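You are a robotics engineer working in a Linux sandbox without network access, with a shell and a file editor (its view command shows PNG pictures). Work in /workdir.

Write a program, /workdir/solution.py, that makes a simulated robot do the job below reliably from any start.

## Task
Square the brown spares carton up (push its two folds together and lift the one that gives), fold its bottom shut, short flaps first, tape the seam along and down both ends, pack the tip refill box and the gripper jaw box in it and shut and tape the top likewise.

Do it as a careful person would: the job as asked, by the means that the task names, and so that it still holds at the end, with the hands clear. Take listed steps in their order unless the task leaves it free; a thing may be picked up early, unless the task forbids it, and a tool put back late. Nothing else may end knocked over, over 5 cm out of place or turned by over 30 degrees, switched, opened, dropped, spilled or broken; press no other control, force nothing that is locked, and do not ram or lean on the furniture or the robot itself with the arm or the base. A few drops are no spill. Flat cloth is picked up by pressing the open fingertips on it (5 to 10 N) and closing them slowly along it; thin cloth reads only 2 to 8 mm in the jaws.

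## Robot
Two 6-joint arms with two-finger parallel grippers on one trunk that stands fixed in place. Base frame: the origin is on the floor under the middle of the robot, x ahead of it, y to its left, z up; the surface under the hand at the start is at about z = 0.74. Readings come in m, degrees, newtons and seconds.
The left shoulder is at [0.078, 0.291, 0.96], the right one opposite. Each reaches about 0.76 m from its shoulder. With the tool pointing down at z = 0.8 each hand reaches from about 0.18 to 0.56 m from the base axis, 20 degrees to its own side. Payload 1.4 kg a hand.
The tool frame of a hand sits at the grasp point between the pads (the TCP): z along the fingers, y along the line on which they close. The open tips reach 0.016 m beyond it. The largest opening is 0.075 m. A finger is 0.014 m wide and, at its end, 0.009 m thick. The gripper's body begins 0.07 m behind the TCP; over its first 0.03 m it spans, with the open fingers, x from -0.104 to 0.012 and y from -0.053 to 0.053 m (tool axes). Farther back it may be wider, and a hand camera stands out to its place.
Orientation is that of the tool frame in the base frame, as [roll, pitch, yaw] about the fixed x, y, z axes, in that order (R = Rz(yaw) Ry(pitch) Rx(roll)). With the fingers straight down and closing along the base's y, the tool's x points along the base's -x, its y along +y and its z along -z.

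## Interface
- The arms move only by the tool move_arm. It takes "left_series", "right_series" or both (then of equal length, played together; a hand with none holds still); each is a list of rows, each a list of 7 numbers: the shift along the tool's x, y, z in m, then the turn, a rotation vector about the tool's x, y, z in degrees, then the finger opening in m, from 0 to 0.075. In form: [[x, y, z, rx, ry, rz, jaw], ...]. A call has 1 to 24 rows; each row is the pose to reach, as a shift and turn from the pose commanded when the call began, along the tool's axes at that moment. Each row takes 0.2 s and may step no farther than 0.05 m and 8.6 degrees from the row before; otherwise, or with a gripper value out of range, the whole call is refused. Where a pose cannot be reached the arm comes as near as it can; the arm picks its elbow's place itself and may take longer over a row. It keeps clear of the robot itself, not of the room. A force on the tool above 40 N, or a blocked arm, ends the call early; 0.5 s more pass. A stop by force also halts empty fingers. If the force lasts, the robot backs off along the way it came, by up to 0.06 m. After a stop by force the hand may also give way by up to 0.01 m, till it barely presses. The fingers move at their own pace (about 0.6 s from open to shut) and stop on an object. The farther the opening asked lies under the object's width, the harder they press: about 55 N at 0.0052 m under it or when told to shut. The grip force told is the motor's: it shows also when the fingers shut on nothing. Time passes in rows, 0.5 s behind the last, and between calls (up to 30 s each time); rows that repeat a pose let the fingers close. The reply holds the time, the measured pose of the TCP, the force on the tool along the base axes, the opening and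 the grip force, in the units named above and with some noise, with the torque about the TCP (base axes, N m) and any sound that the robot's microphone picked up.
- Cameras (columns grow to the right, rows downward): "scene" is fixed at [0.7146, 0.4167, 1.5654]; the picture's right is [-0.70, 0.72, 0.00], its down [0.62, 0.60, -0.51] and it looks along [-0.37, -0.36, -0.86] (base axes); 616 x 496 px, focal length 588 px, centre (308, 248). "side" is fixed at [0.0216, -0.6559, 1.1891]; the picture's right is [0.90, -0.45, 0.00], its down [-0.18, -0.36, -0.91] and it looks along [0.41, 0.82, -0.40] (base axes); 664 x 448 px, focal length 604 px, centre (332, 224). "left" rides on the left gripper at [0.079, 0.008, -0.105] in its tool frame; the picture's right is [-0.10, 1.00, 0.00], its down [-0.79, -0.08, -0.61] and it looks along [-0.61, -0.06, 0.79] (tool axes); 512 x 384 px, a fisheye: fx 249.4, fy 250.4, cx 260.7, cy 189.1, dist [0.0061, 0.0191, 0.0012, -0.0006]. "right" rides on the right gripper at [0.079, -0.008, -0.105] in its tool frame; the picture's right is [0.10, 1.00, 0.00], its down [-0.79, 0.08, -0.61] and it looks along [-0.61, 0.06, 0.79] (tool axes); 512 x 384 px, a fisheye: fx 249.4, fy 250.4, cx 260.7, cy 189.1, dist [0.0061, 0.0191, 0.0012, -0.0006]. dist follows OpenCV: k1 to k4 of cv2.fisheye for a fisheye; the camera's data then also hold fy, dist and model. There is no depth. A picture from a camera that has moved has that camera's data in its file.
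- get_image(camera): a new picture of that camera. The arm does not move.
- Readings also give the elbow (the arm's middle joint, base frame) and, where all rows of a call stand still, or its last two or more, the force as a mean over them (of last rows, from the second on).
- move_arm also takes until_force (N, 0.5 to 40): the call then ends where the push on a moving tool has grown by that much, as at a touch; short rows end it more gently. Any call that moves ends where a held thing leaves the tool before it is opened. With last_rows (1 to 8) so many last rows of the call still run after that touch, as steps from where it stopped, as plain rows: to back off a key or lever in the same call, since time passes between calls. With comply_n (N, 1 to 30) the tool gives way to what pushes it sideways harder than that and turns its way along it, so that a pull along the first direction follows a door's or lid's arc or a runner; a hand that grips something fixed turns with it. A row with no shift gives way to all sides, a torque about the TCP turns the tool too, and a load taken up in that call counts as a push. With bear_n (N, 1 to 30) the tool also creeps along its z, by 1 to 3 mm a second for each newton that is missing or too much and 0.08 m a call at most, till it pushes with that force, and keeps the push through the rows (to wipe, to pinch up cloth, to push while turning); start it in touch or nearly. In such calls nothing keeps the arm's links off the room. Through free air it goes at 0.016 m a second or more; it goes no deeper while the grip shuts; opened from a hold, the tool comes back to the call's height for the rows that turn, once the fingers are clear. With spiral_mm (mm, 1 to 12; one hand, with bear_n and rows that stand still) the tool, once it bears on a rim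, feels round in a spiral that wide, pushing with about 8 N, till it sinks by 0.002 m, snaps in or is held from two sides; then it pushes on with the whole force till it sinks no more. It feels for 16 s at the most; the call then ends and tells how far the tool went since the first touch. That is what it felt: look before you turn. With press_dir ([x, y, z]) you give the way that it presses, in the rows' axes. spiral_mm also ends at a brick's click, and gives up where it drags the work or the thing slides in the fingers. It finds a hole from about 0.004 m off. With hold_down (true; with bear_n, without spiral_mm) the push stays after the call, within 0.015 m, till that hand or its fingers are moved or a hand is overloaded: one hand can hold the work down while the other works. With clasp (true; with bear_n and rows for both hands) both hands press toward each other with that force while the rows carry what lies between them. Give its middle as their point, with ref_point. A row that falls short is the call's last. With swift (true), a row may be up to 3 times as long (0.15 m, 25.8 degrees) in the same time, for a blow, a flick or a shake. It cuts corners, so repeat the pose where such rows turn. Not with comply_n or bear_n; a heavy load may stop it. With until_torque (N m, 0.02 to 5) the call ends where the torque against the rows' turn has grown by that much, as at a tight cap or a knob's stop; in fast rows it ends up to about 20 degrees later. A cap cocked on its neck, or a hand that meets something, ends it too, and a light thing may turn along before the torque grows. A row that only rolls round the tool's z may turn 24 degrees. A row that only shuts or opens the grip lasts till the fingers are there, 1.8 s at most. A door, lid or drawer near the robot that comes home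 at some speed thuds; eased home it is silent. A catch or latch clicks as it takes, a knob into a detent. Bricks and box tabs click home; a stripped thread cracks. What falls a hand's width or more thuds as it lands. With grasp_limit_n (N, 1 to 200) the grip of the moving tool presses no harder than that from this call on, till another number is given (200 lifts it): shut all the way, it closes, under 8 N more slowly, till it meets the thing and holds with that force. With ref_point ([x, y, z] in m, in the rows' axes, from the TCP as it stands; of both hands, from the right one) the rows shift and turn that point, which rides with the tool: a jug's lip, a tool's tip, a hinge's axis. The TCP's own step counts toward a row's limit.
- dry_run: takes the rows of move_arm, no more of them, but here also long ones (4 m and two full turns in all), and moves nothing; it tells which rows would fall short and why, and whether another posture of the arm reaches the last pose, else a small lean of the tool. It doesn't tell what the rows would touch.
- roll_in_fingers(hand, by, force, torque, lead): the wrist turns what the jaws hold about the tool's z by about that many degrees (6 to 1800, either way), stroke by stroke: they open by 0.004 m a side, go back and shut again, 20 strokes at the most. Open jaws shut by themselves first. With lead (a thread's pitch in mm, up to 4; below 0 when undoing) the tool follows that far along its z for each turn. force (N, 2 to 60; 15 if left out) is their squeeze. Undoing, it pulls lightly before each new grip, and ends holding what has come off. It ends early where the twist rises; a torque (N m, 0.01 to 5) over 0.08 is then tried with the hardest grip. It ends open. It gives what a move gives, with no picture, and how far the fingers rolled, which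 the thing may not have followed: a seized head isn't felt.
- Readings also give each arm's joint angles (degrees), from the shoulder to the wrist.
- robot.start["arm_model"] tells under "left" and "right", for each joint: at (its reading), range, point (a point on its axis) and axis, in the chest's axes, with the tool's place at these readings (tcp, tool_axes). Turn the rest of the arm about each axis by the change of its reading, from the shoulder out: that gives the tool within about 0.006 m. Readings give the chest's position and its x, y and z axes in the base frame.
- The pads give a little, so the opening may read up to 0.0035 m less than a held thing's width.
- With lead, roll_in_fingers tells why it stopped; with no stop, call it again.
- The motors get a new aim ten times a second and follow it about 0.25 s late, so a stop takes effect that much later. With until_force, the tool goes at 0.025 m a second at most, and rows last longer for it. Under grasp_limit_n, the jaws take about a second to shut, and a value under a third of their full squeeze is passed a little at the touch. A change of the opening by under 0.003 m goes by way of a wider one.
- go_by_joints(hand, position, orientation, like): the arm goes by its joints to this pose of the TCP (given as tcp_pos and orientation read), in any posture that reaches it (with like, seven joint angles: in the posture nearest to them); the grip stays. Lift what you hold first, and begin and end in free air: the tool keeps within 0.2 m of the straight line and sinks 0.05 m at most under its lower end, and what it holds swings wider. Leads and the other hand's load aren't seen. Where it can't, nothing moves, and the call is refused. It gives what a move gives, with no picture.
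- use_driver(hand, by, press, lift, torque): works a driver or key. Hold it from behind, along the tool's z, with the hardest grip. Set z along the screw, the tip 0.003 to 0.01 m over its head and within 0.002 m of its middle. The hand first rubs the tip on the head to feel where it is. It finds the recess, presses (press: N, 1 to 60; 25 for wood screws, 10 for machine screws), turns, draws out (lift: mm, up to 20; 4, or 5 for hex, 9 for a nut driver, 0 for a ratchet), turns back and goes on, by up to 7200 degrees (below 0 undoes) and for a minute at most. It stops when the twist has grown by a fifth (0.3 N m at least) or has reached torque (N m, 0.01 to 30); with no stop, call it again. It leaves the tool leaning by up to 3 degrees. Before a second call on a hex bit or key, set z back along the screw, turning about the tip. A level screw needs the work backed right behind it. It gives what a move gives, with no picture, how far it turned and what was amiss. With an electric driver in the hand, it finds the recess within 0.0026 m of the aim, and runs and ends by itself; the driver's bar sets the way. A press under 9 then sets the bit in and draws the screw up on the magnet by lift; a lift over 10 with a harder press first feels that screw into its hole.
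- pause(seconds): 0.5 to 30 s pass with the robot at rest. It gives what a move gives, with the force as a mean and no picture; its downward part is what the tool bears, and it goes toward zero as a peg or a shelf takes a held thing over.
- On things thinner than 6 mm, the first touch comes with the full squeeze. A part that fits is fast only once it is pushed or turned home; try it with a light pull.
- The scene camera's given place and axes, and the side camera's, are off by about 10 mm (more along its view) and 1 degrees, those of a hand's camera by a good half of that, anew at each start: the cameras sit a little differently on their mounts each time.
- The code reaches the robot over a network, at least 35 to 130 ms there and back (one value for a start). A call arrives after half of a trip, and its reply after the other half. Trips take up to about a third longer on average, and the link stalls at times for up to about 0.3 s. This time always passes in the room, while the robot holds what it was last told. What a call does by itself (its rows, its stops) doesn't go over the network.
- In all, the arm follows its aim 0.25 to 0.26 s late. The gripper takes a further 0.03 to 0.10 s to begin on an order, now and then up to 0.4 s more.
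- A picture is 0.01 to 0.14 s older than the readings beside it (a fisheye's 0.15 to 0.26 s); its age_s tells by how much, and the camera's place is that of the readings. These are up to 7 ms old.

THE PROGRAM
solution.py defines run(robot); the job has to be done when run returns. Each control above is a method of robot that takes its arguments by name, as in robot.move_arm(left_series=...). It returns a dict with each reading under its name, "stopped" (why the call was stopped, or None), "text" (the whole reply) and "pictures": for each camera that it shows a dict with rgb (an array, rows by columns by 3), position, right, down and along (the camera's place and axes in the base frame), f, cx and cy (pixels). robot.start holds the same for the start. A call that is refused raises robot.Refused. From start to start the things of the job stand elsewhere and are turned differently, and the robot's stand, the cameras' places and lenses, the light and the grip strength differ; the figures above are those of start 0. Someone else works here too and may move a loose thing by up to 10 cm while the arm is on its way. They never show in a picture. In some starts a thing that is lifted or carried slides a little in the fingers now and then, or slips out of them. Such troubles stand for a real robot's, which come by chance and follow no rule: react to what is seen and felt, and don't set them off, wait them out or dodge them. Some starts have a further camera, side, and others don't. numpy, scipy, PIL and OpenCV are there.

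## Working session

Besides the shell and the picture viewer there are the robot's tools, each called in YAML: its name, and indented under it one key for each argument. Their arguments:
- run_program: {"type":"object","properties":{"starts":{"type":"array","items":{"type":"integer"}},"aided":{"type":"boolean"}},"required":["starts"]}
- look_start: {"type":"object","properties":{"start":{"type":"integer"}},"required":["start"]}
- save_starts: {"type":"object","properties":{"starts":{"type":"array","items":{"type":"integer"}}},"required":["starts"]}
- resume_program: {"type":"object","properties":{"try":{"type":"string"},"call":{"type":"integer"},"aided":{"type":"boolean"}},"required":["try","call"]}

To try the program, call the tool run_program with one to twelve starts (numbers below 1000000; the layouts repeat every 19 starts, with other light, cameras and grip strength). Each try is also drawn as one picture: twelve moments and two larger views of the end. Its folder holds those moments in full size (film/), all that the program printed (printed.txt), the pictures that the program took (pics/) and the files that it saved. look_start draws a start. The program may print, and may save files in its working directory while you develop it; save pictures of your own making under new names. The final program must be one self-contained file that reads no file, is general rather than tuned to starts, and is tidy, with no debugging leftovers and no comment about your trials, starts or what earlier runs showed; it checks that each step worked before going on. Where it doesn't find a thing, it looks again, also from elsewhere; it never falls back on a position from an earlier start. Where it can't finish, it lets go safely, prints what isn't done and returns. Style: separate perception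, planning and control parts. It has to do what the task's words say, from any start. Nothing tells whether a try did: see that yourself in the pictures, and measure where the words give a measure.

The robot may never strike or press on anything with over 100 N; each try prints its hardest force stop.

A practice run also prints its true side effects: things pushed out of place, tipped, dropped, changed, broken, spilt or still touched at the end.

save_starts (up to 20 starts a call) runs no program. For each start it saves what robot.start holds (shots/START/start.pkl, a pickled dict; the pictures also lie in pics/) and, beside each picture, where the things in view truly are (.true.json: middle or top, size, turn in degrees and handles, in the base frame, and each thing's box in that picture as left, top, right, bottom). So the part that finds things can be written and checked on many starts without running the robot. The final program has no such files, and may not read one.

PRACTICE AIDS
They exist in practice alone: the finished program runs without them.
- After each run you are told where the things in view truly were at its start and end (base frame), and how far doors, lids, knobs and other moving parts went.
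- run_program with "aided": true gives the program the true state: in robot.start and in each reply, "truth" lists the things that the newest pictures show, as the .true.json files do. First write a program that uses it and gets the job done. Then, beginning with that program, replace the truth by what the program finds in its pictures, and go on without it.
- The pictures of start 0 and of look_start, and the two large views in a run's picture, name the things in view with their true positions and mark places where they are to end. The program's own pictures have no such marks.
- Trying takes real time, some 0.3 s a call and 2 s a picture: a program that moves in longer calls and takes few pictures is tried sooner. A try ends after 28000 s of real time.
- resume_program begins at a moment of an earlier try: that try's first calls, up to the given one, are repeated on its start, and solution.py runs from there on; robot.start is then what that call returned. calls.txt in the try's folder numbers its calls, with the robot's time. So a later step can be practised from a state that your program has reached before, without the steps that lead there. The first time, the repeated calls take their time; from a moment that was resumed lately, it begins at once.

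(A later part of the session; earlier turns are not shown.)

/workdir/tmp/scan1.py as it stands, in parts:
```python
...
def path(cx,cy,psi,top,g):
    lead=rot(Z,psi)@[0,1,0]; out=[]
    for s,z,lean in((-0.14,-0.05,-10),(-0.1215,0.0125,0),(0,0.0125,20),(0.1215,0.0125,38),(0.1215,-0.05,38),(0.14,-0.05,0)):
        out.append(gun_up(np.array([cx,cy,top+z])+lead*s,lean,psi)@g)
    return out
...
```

View /workdir/tmp/seams098.png

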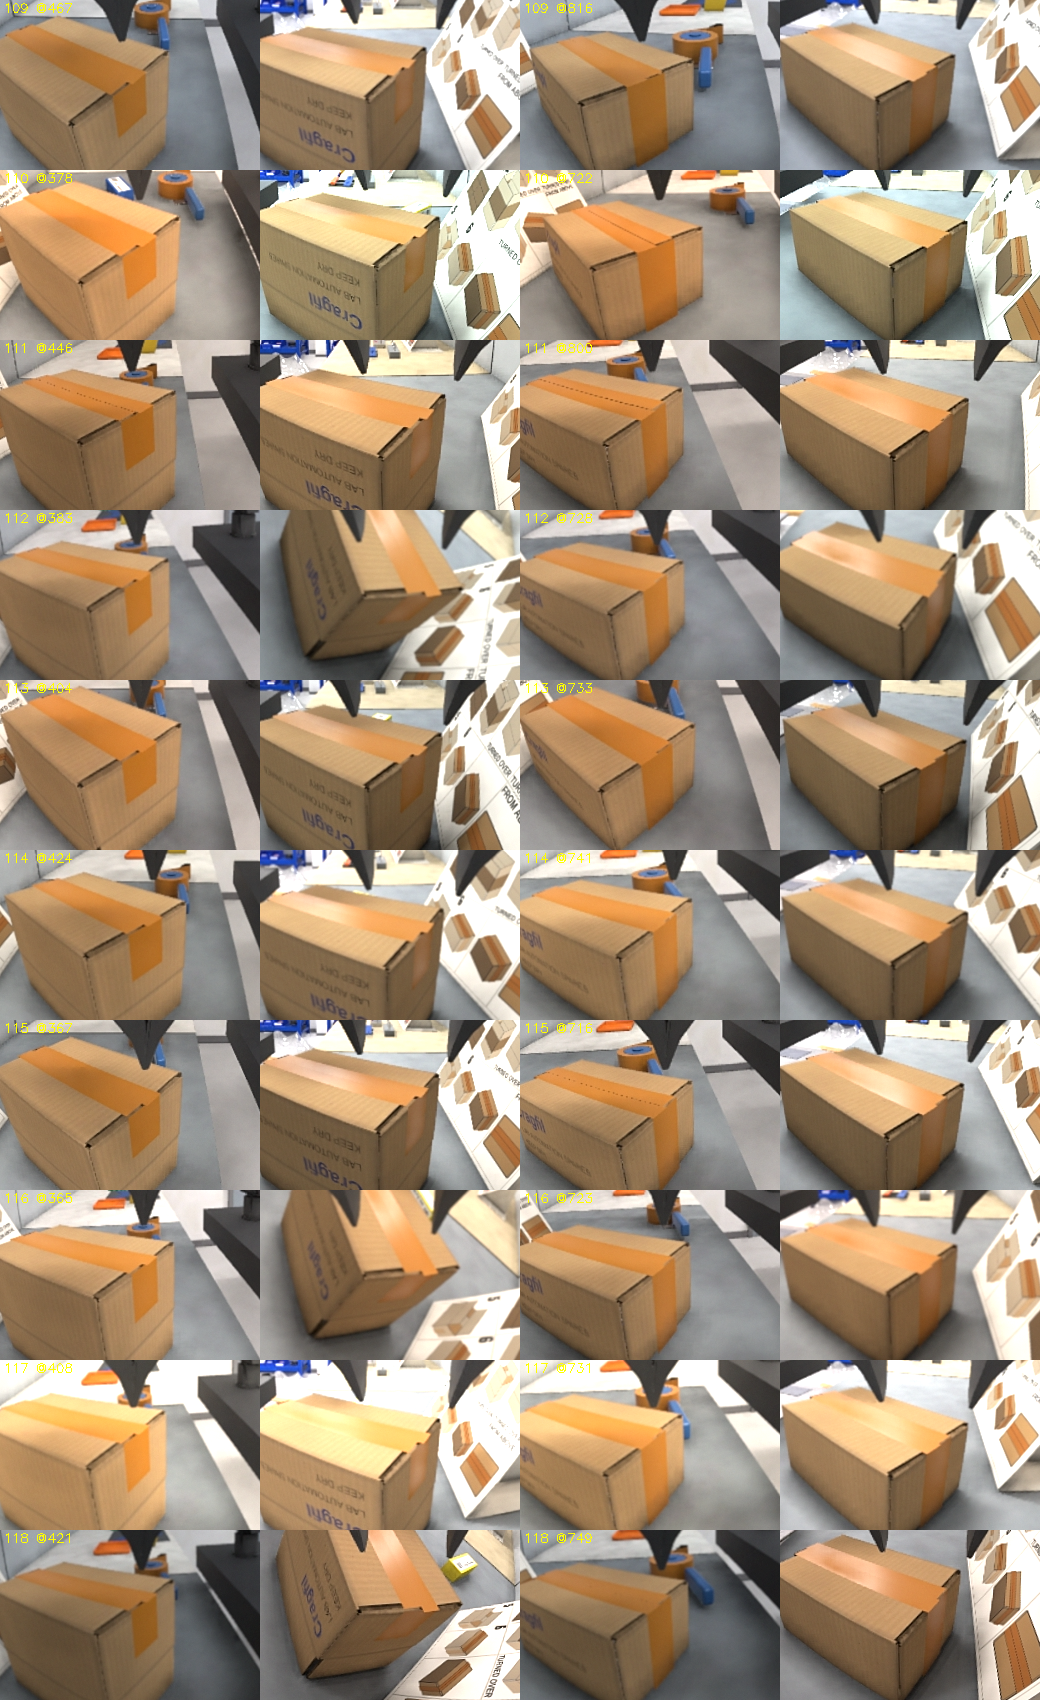

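View /workdir/tmp/tails098.png

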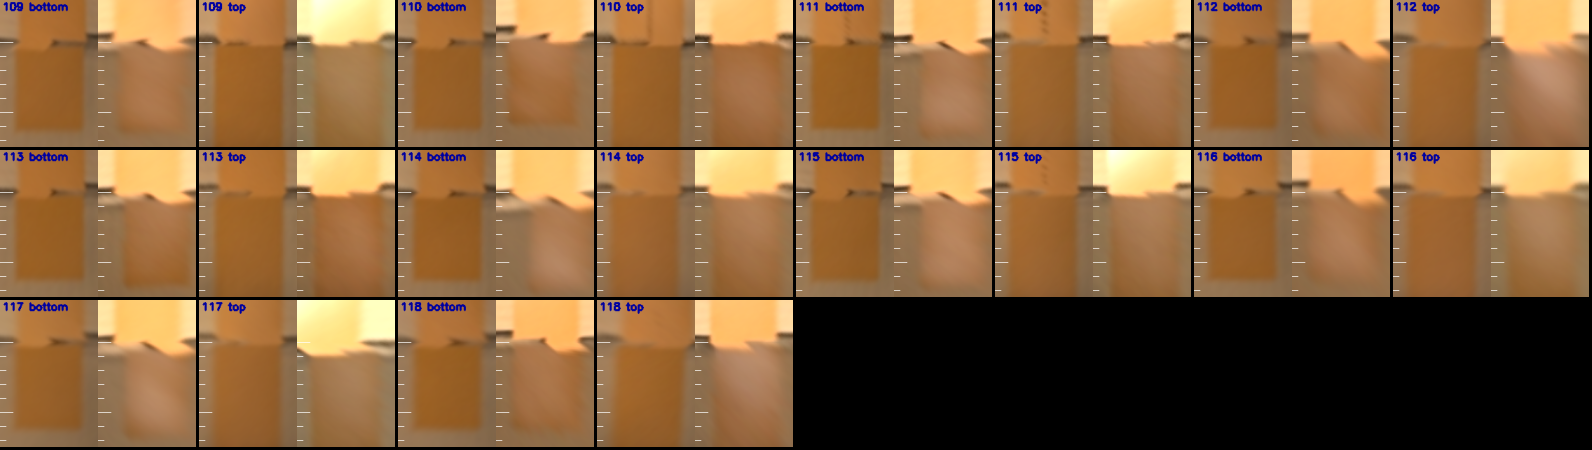

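```bash
cd /workdir && md5sum solution.py final21.py runs/098_start109/solution.py; grep -nE "open\(|pickle|truth|imwrite|\.save\(|start [0-9]|TODO|debug" solution.py | head; grep -n "print(" solution.py; for s in 110 112 114 115; do echo "== $s"; grep -n pause runs/098_start$s/calls.txt | awk -F: '{printf "%s; ", $2}'; echo; ls runs/098_start$s/film | tr '\n' ' '; echo; done; for s in 113 116; do echo "== $s"; grep pause runs/098_start$s/calls.txt | tr '\n' ';'; echo; done
```

```text
af797433ec0c49abde0b093e081b6eb7  solution.py
af797433ec0c49abde0b093e081b6eb7  final21.py
af797433ec0c49abde0b093e081b6eb7  runs/098_start109/solution.py
1280:        room = min(clearance(footprint(lying), footprint(other)) for other in others)
1339:def footprint(*things):
1360:        shape = footprint(moved)
2033:        taken = taken + [(footprint(other), 0.02) for other in self.others(thing.name)]
2125:                print(f'A step was interrupted: {reason}.')
2173:                    clearance(footprint(self.things[name]), polygon) < gap - 0.012 for polygon, gap in taken):
2177:        self.make_room((footprint(self.carton, self.carton.laid(FLAT_PLACE, 2)), 0.03))
2657:        if isinstance(thing, Box) and carton.T[2, 2] > 0.5 and clearance(footprint(thing), footprint(carton)) < 0.02:
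2691:            print(f'The hands could not be cleared: {reason}.')
2702:            print(f'Gave up: {reason}. Not done: {"; ".join(text for text, _ in steps[number:])}.')
2704:    print('The carton is packed, shut and taped.')
== 110
129 209.2 s pause; 172 291.4 s pause; 216 349.4 s pause; 234 380.0 s pause; 253 405.4 s pause; 445 714.2 s pause; 561 887.2 s pause; 605 941.1 s pause; 621 970.0 s pause; 
00_0s.png 01_91s.png 02_268s.png 03_388s.png 04_545s.png 05_697s.png 06_774s.png 07_827s.png 08_919s.png 09_979s.png 10_1082s.png 11_1095s.png 
== 112
124 186.5 s pause; 126 188.8 s pause; 184 261.0 s pause; 229 344.2 s pause; 271 400.1 s pause; 289 430.9 s pause; 455 713.5 s pause; 573 880.6 s pause; 613 934.0 s pause; 631 964.5 s pause; 
00_0s.png 01_90s.png 02_272s.png 03_407s.png 04_520s.png 05_654s.png 06_775s.png 07_823s.png 08_887s.png 09_944s.png 10_1057s.png 11_1087s.png 
== 114
72 121.4 s pause; 91 149.5 s pause; 229 332.9 s pause; 273 417.2 s pause; 312 471.9 s pause; 330 502.3 s pause; 493 790.5 s pause; 585 926.5 s pause; 626 980.0 s pause; 645 1011.0 s pause; 
00_0s.png 01_129s.png 02_242s.png 03_431s.png 04_611s.png 05_744s.png 06_807s.png 07_885s.png 08_966s.png 09_1045s.png 10_1106s.png 11_1130s.png 
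== 115
73 123.5 s pause; 166 252.4 s pause; 210 336.6 s pause; 253 395.1 s pause; 272 426.0 s pause; 354 570.5 s pause; 442 723.6 s pause; 555 884.7 s pause; 599 941.5 s pause; 617 974.0 s pause; 
00_0s.png 01_132s.png 02_246s.png 03_416s.png 04_538s.png 05_715s.png 06_773s.png 07_843s.png 08_898s.png 09_989s.png 10_1065s.png 11_1094s.png 
== 113
174 259.4 s pause;221 345.7 s pause;287 429.5 s pause;305 460.2 s pause;476 756.6 s pause;574 903.9 s pause;615 957.8 s pause;634 995.6 s pause;
== 116
136 211.4 s pause;201 321.4 s pause;245 381.3 s pause;264 413.3 s pause;438 712.2 s pause;535 854.6 s pause;606 943.7 s pause;624 975.7 s pause;
```

```bash
cd /workdir && cat > tmp/ev.py <<'EOF'
import glob,os,cv2,numpy as np
rows=[]
for s,call in ((110,129),(112,124),(114,91),(115,354)):
    d=f'runs/098_start{s}'
    L=[l.split() for l in open(d+'/calls.txt') if l[0].isdigit()]
    F=sorted(glob.glob(d+'/pics/*.png'),key=lambda f:int(os.path.basename(f).split('_')[0]))
    gi=[int(l[0]) for l in L if l[-1]=='get_image']
    n=sum(g<call for g in gi); print(s,len(gi),len(F),n,[l[-1][:4] for l in L[call-8:call+8]])
    off=len(F)-len(gi); k=n+off
    ims=[]
    for f in F[k-3:k+4]:
        im=cv2.resize(cv2.imread(f),(260,200)); cv2.putText(im,f'{s} {os.path.basename(f)}',(3,12),0,0.45,(0,255,255),1); ims.append(im)
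    rows.append(np.hstack(ims))
cv2.imwrite('tmp/a.png',np.vstack(rows))
EOF
python3 tmp/ev.py
```

```text
110 221 225 48 ['move', 'move', 'move', 'move', 'move', 'move', 'move', 'paus', 'move', 'move', 'move', 'move', 'move', 'get_', 'get_', 'get_']
112 227 231 50 ['get_', 'get_', 'move', 'move', 'move', 'move', 'move', 'paus', 'move', 'paus', 'move', 'move', 'go_b', 'go_b', 'move', 'move']
114 234 238 44 ['move', 'move', 'move', 'move', 'move', 'move', 'move', 'paus', 'move', 'go_b', 'go_b', 'move', 'move', 'get_', 'get_', 'get_']
115 226 230 120 ['move', 'move', 'move', 'move', 'move', 'move', 'move', 'paus', 'move', 'move', 'go_b', 'go_b', 'move', 'move', 'get_', 'get_']
```

View /workdir/tmp/a.png

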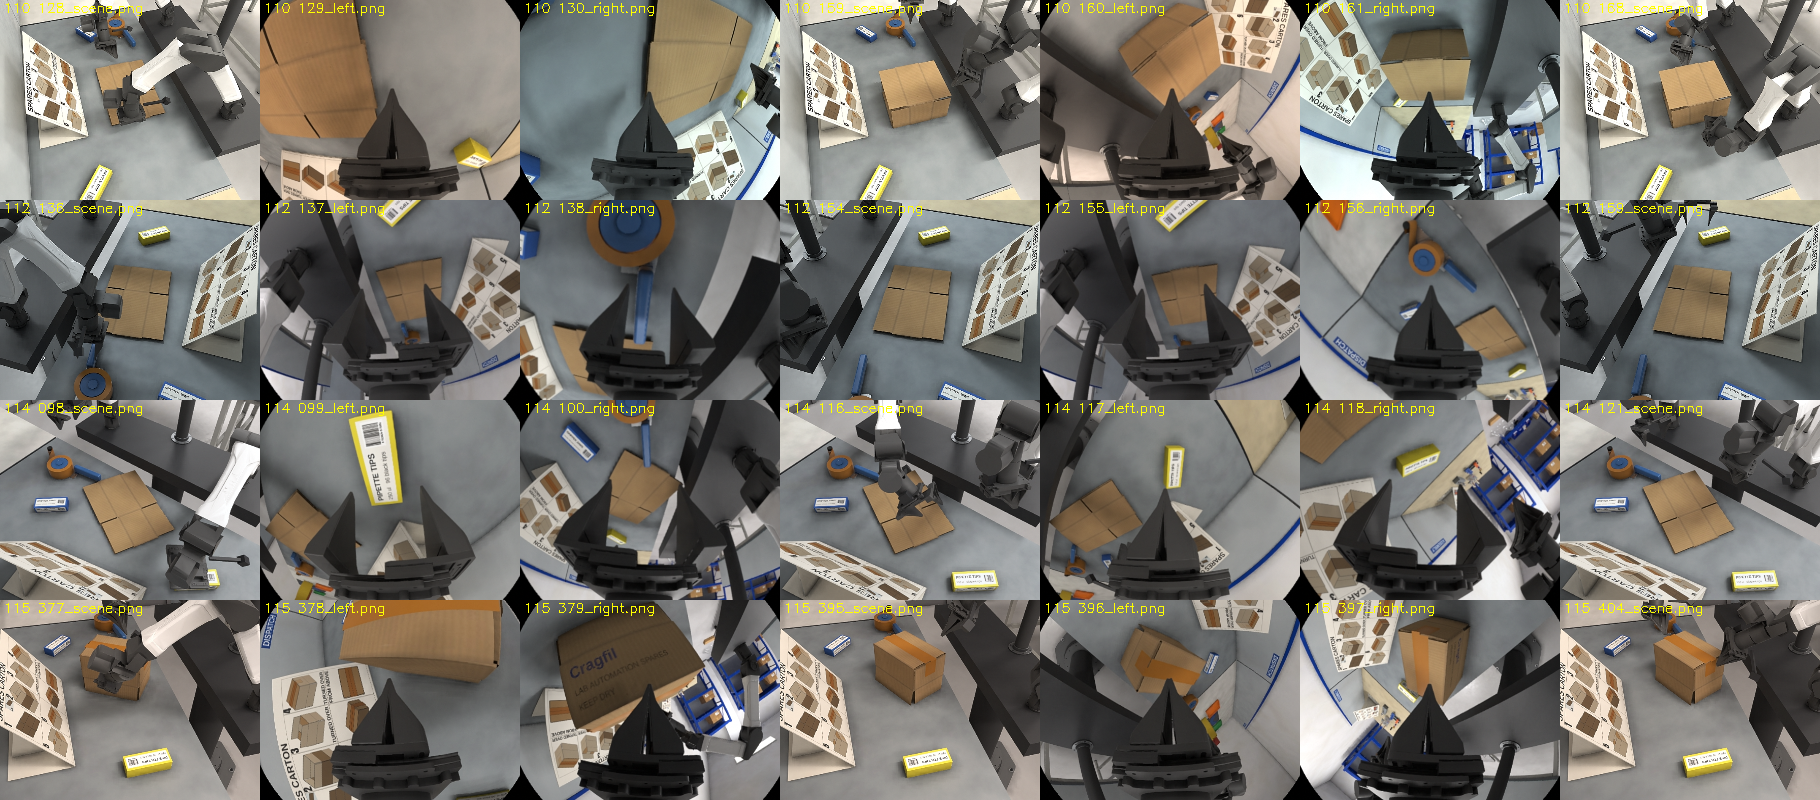

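```bash
cd /workdir && sed -i 's/((110,129),(112,124),(114,91),(115,354))/((110,253),)/' tmp/ev.py && python3 tmp/ev.py; md5sum solution.py
```

```text
110 221 225 85 ['move', 'move', 'move', 'move', 'move', 'move', 'move', 'paus', 'move', 'go_b', 'go_b', 'move', 'move', 'get_', 'get_', 'get_']
af797433ec0c49abde0b093e081b6eb7  solution.py
```

View /workdir/tmp/a.png

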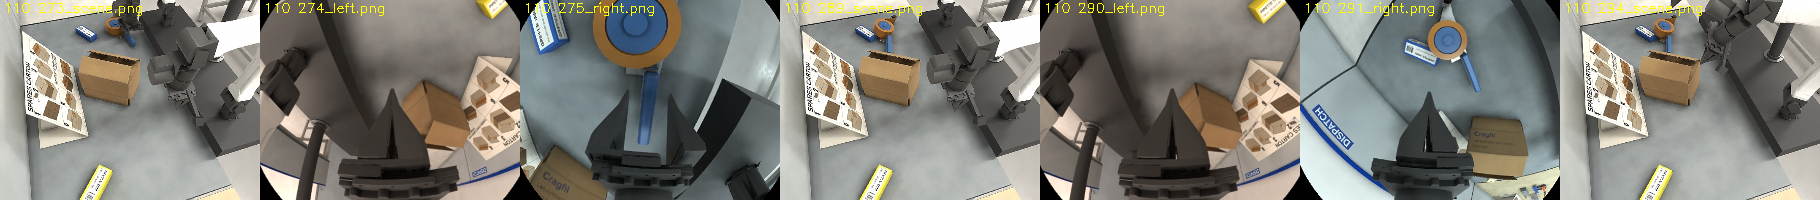

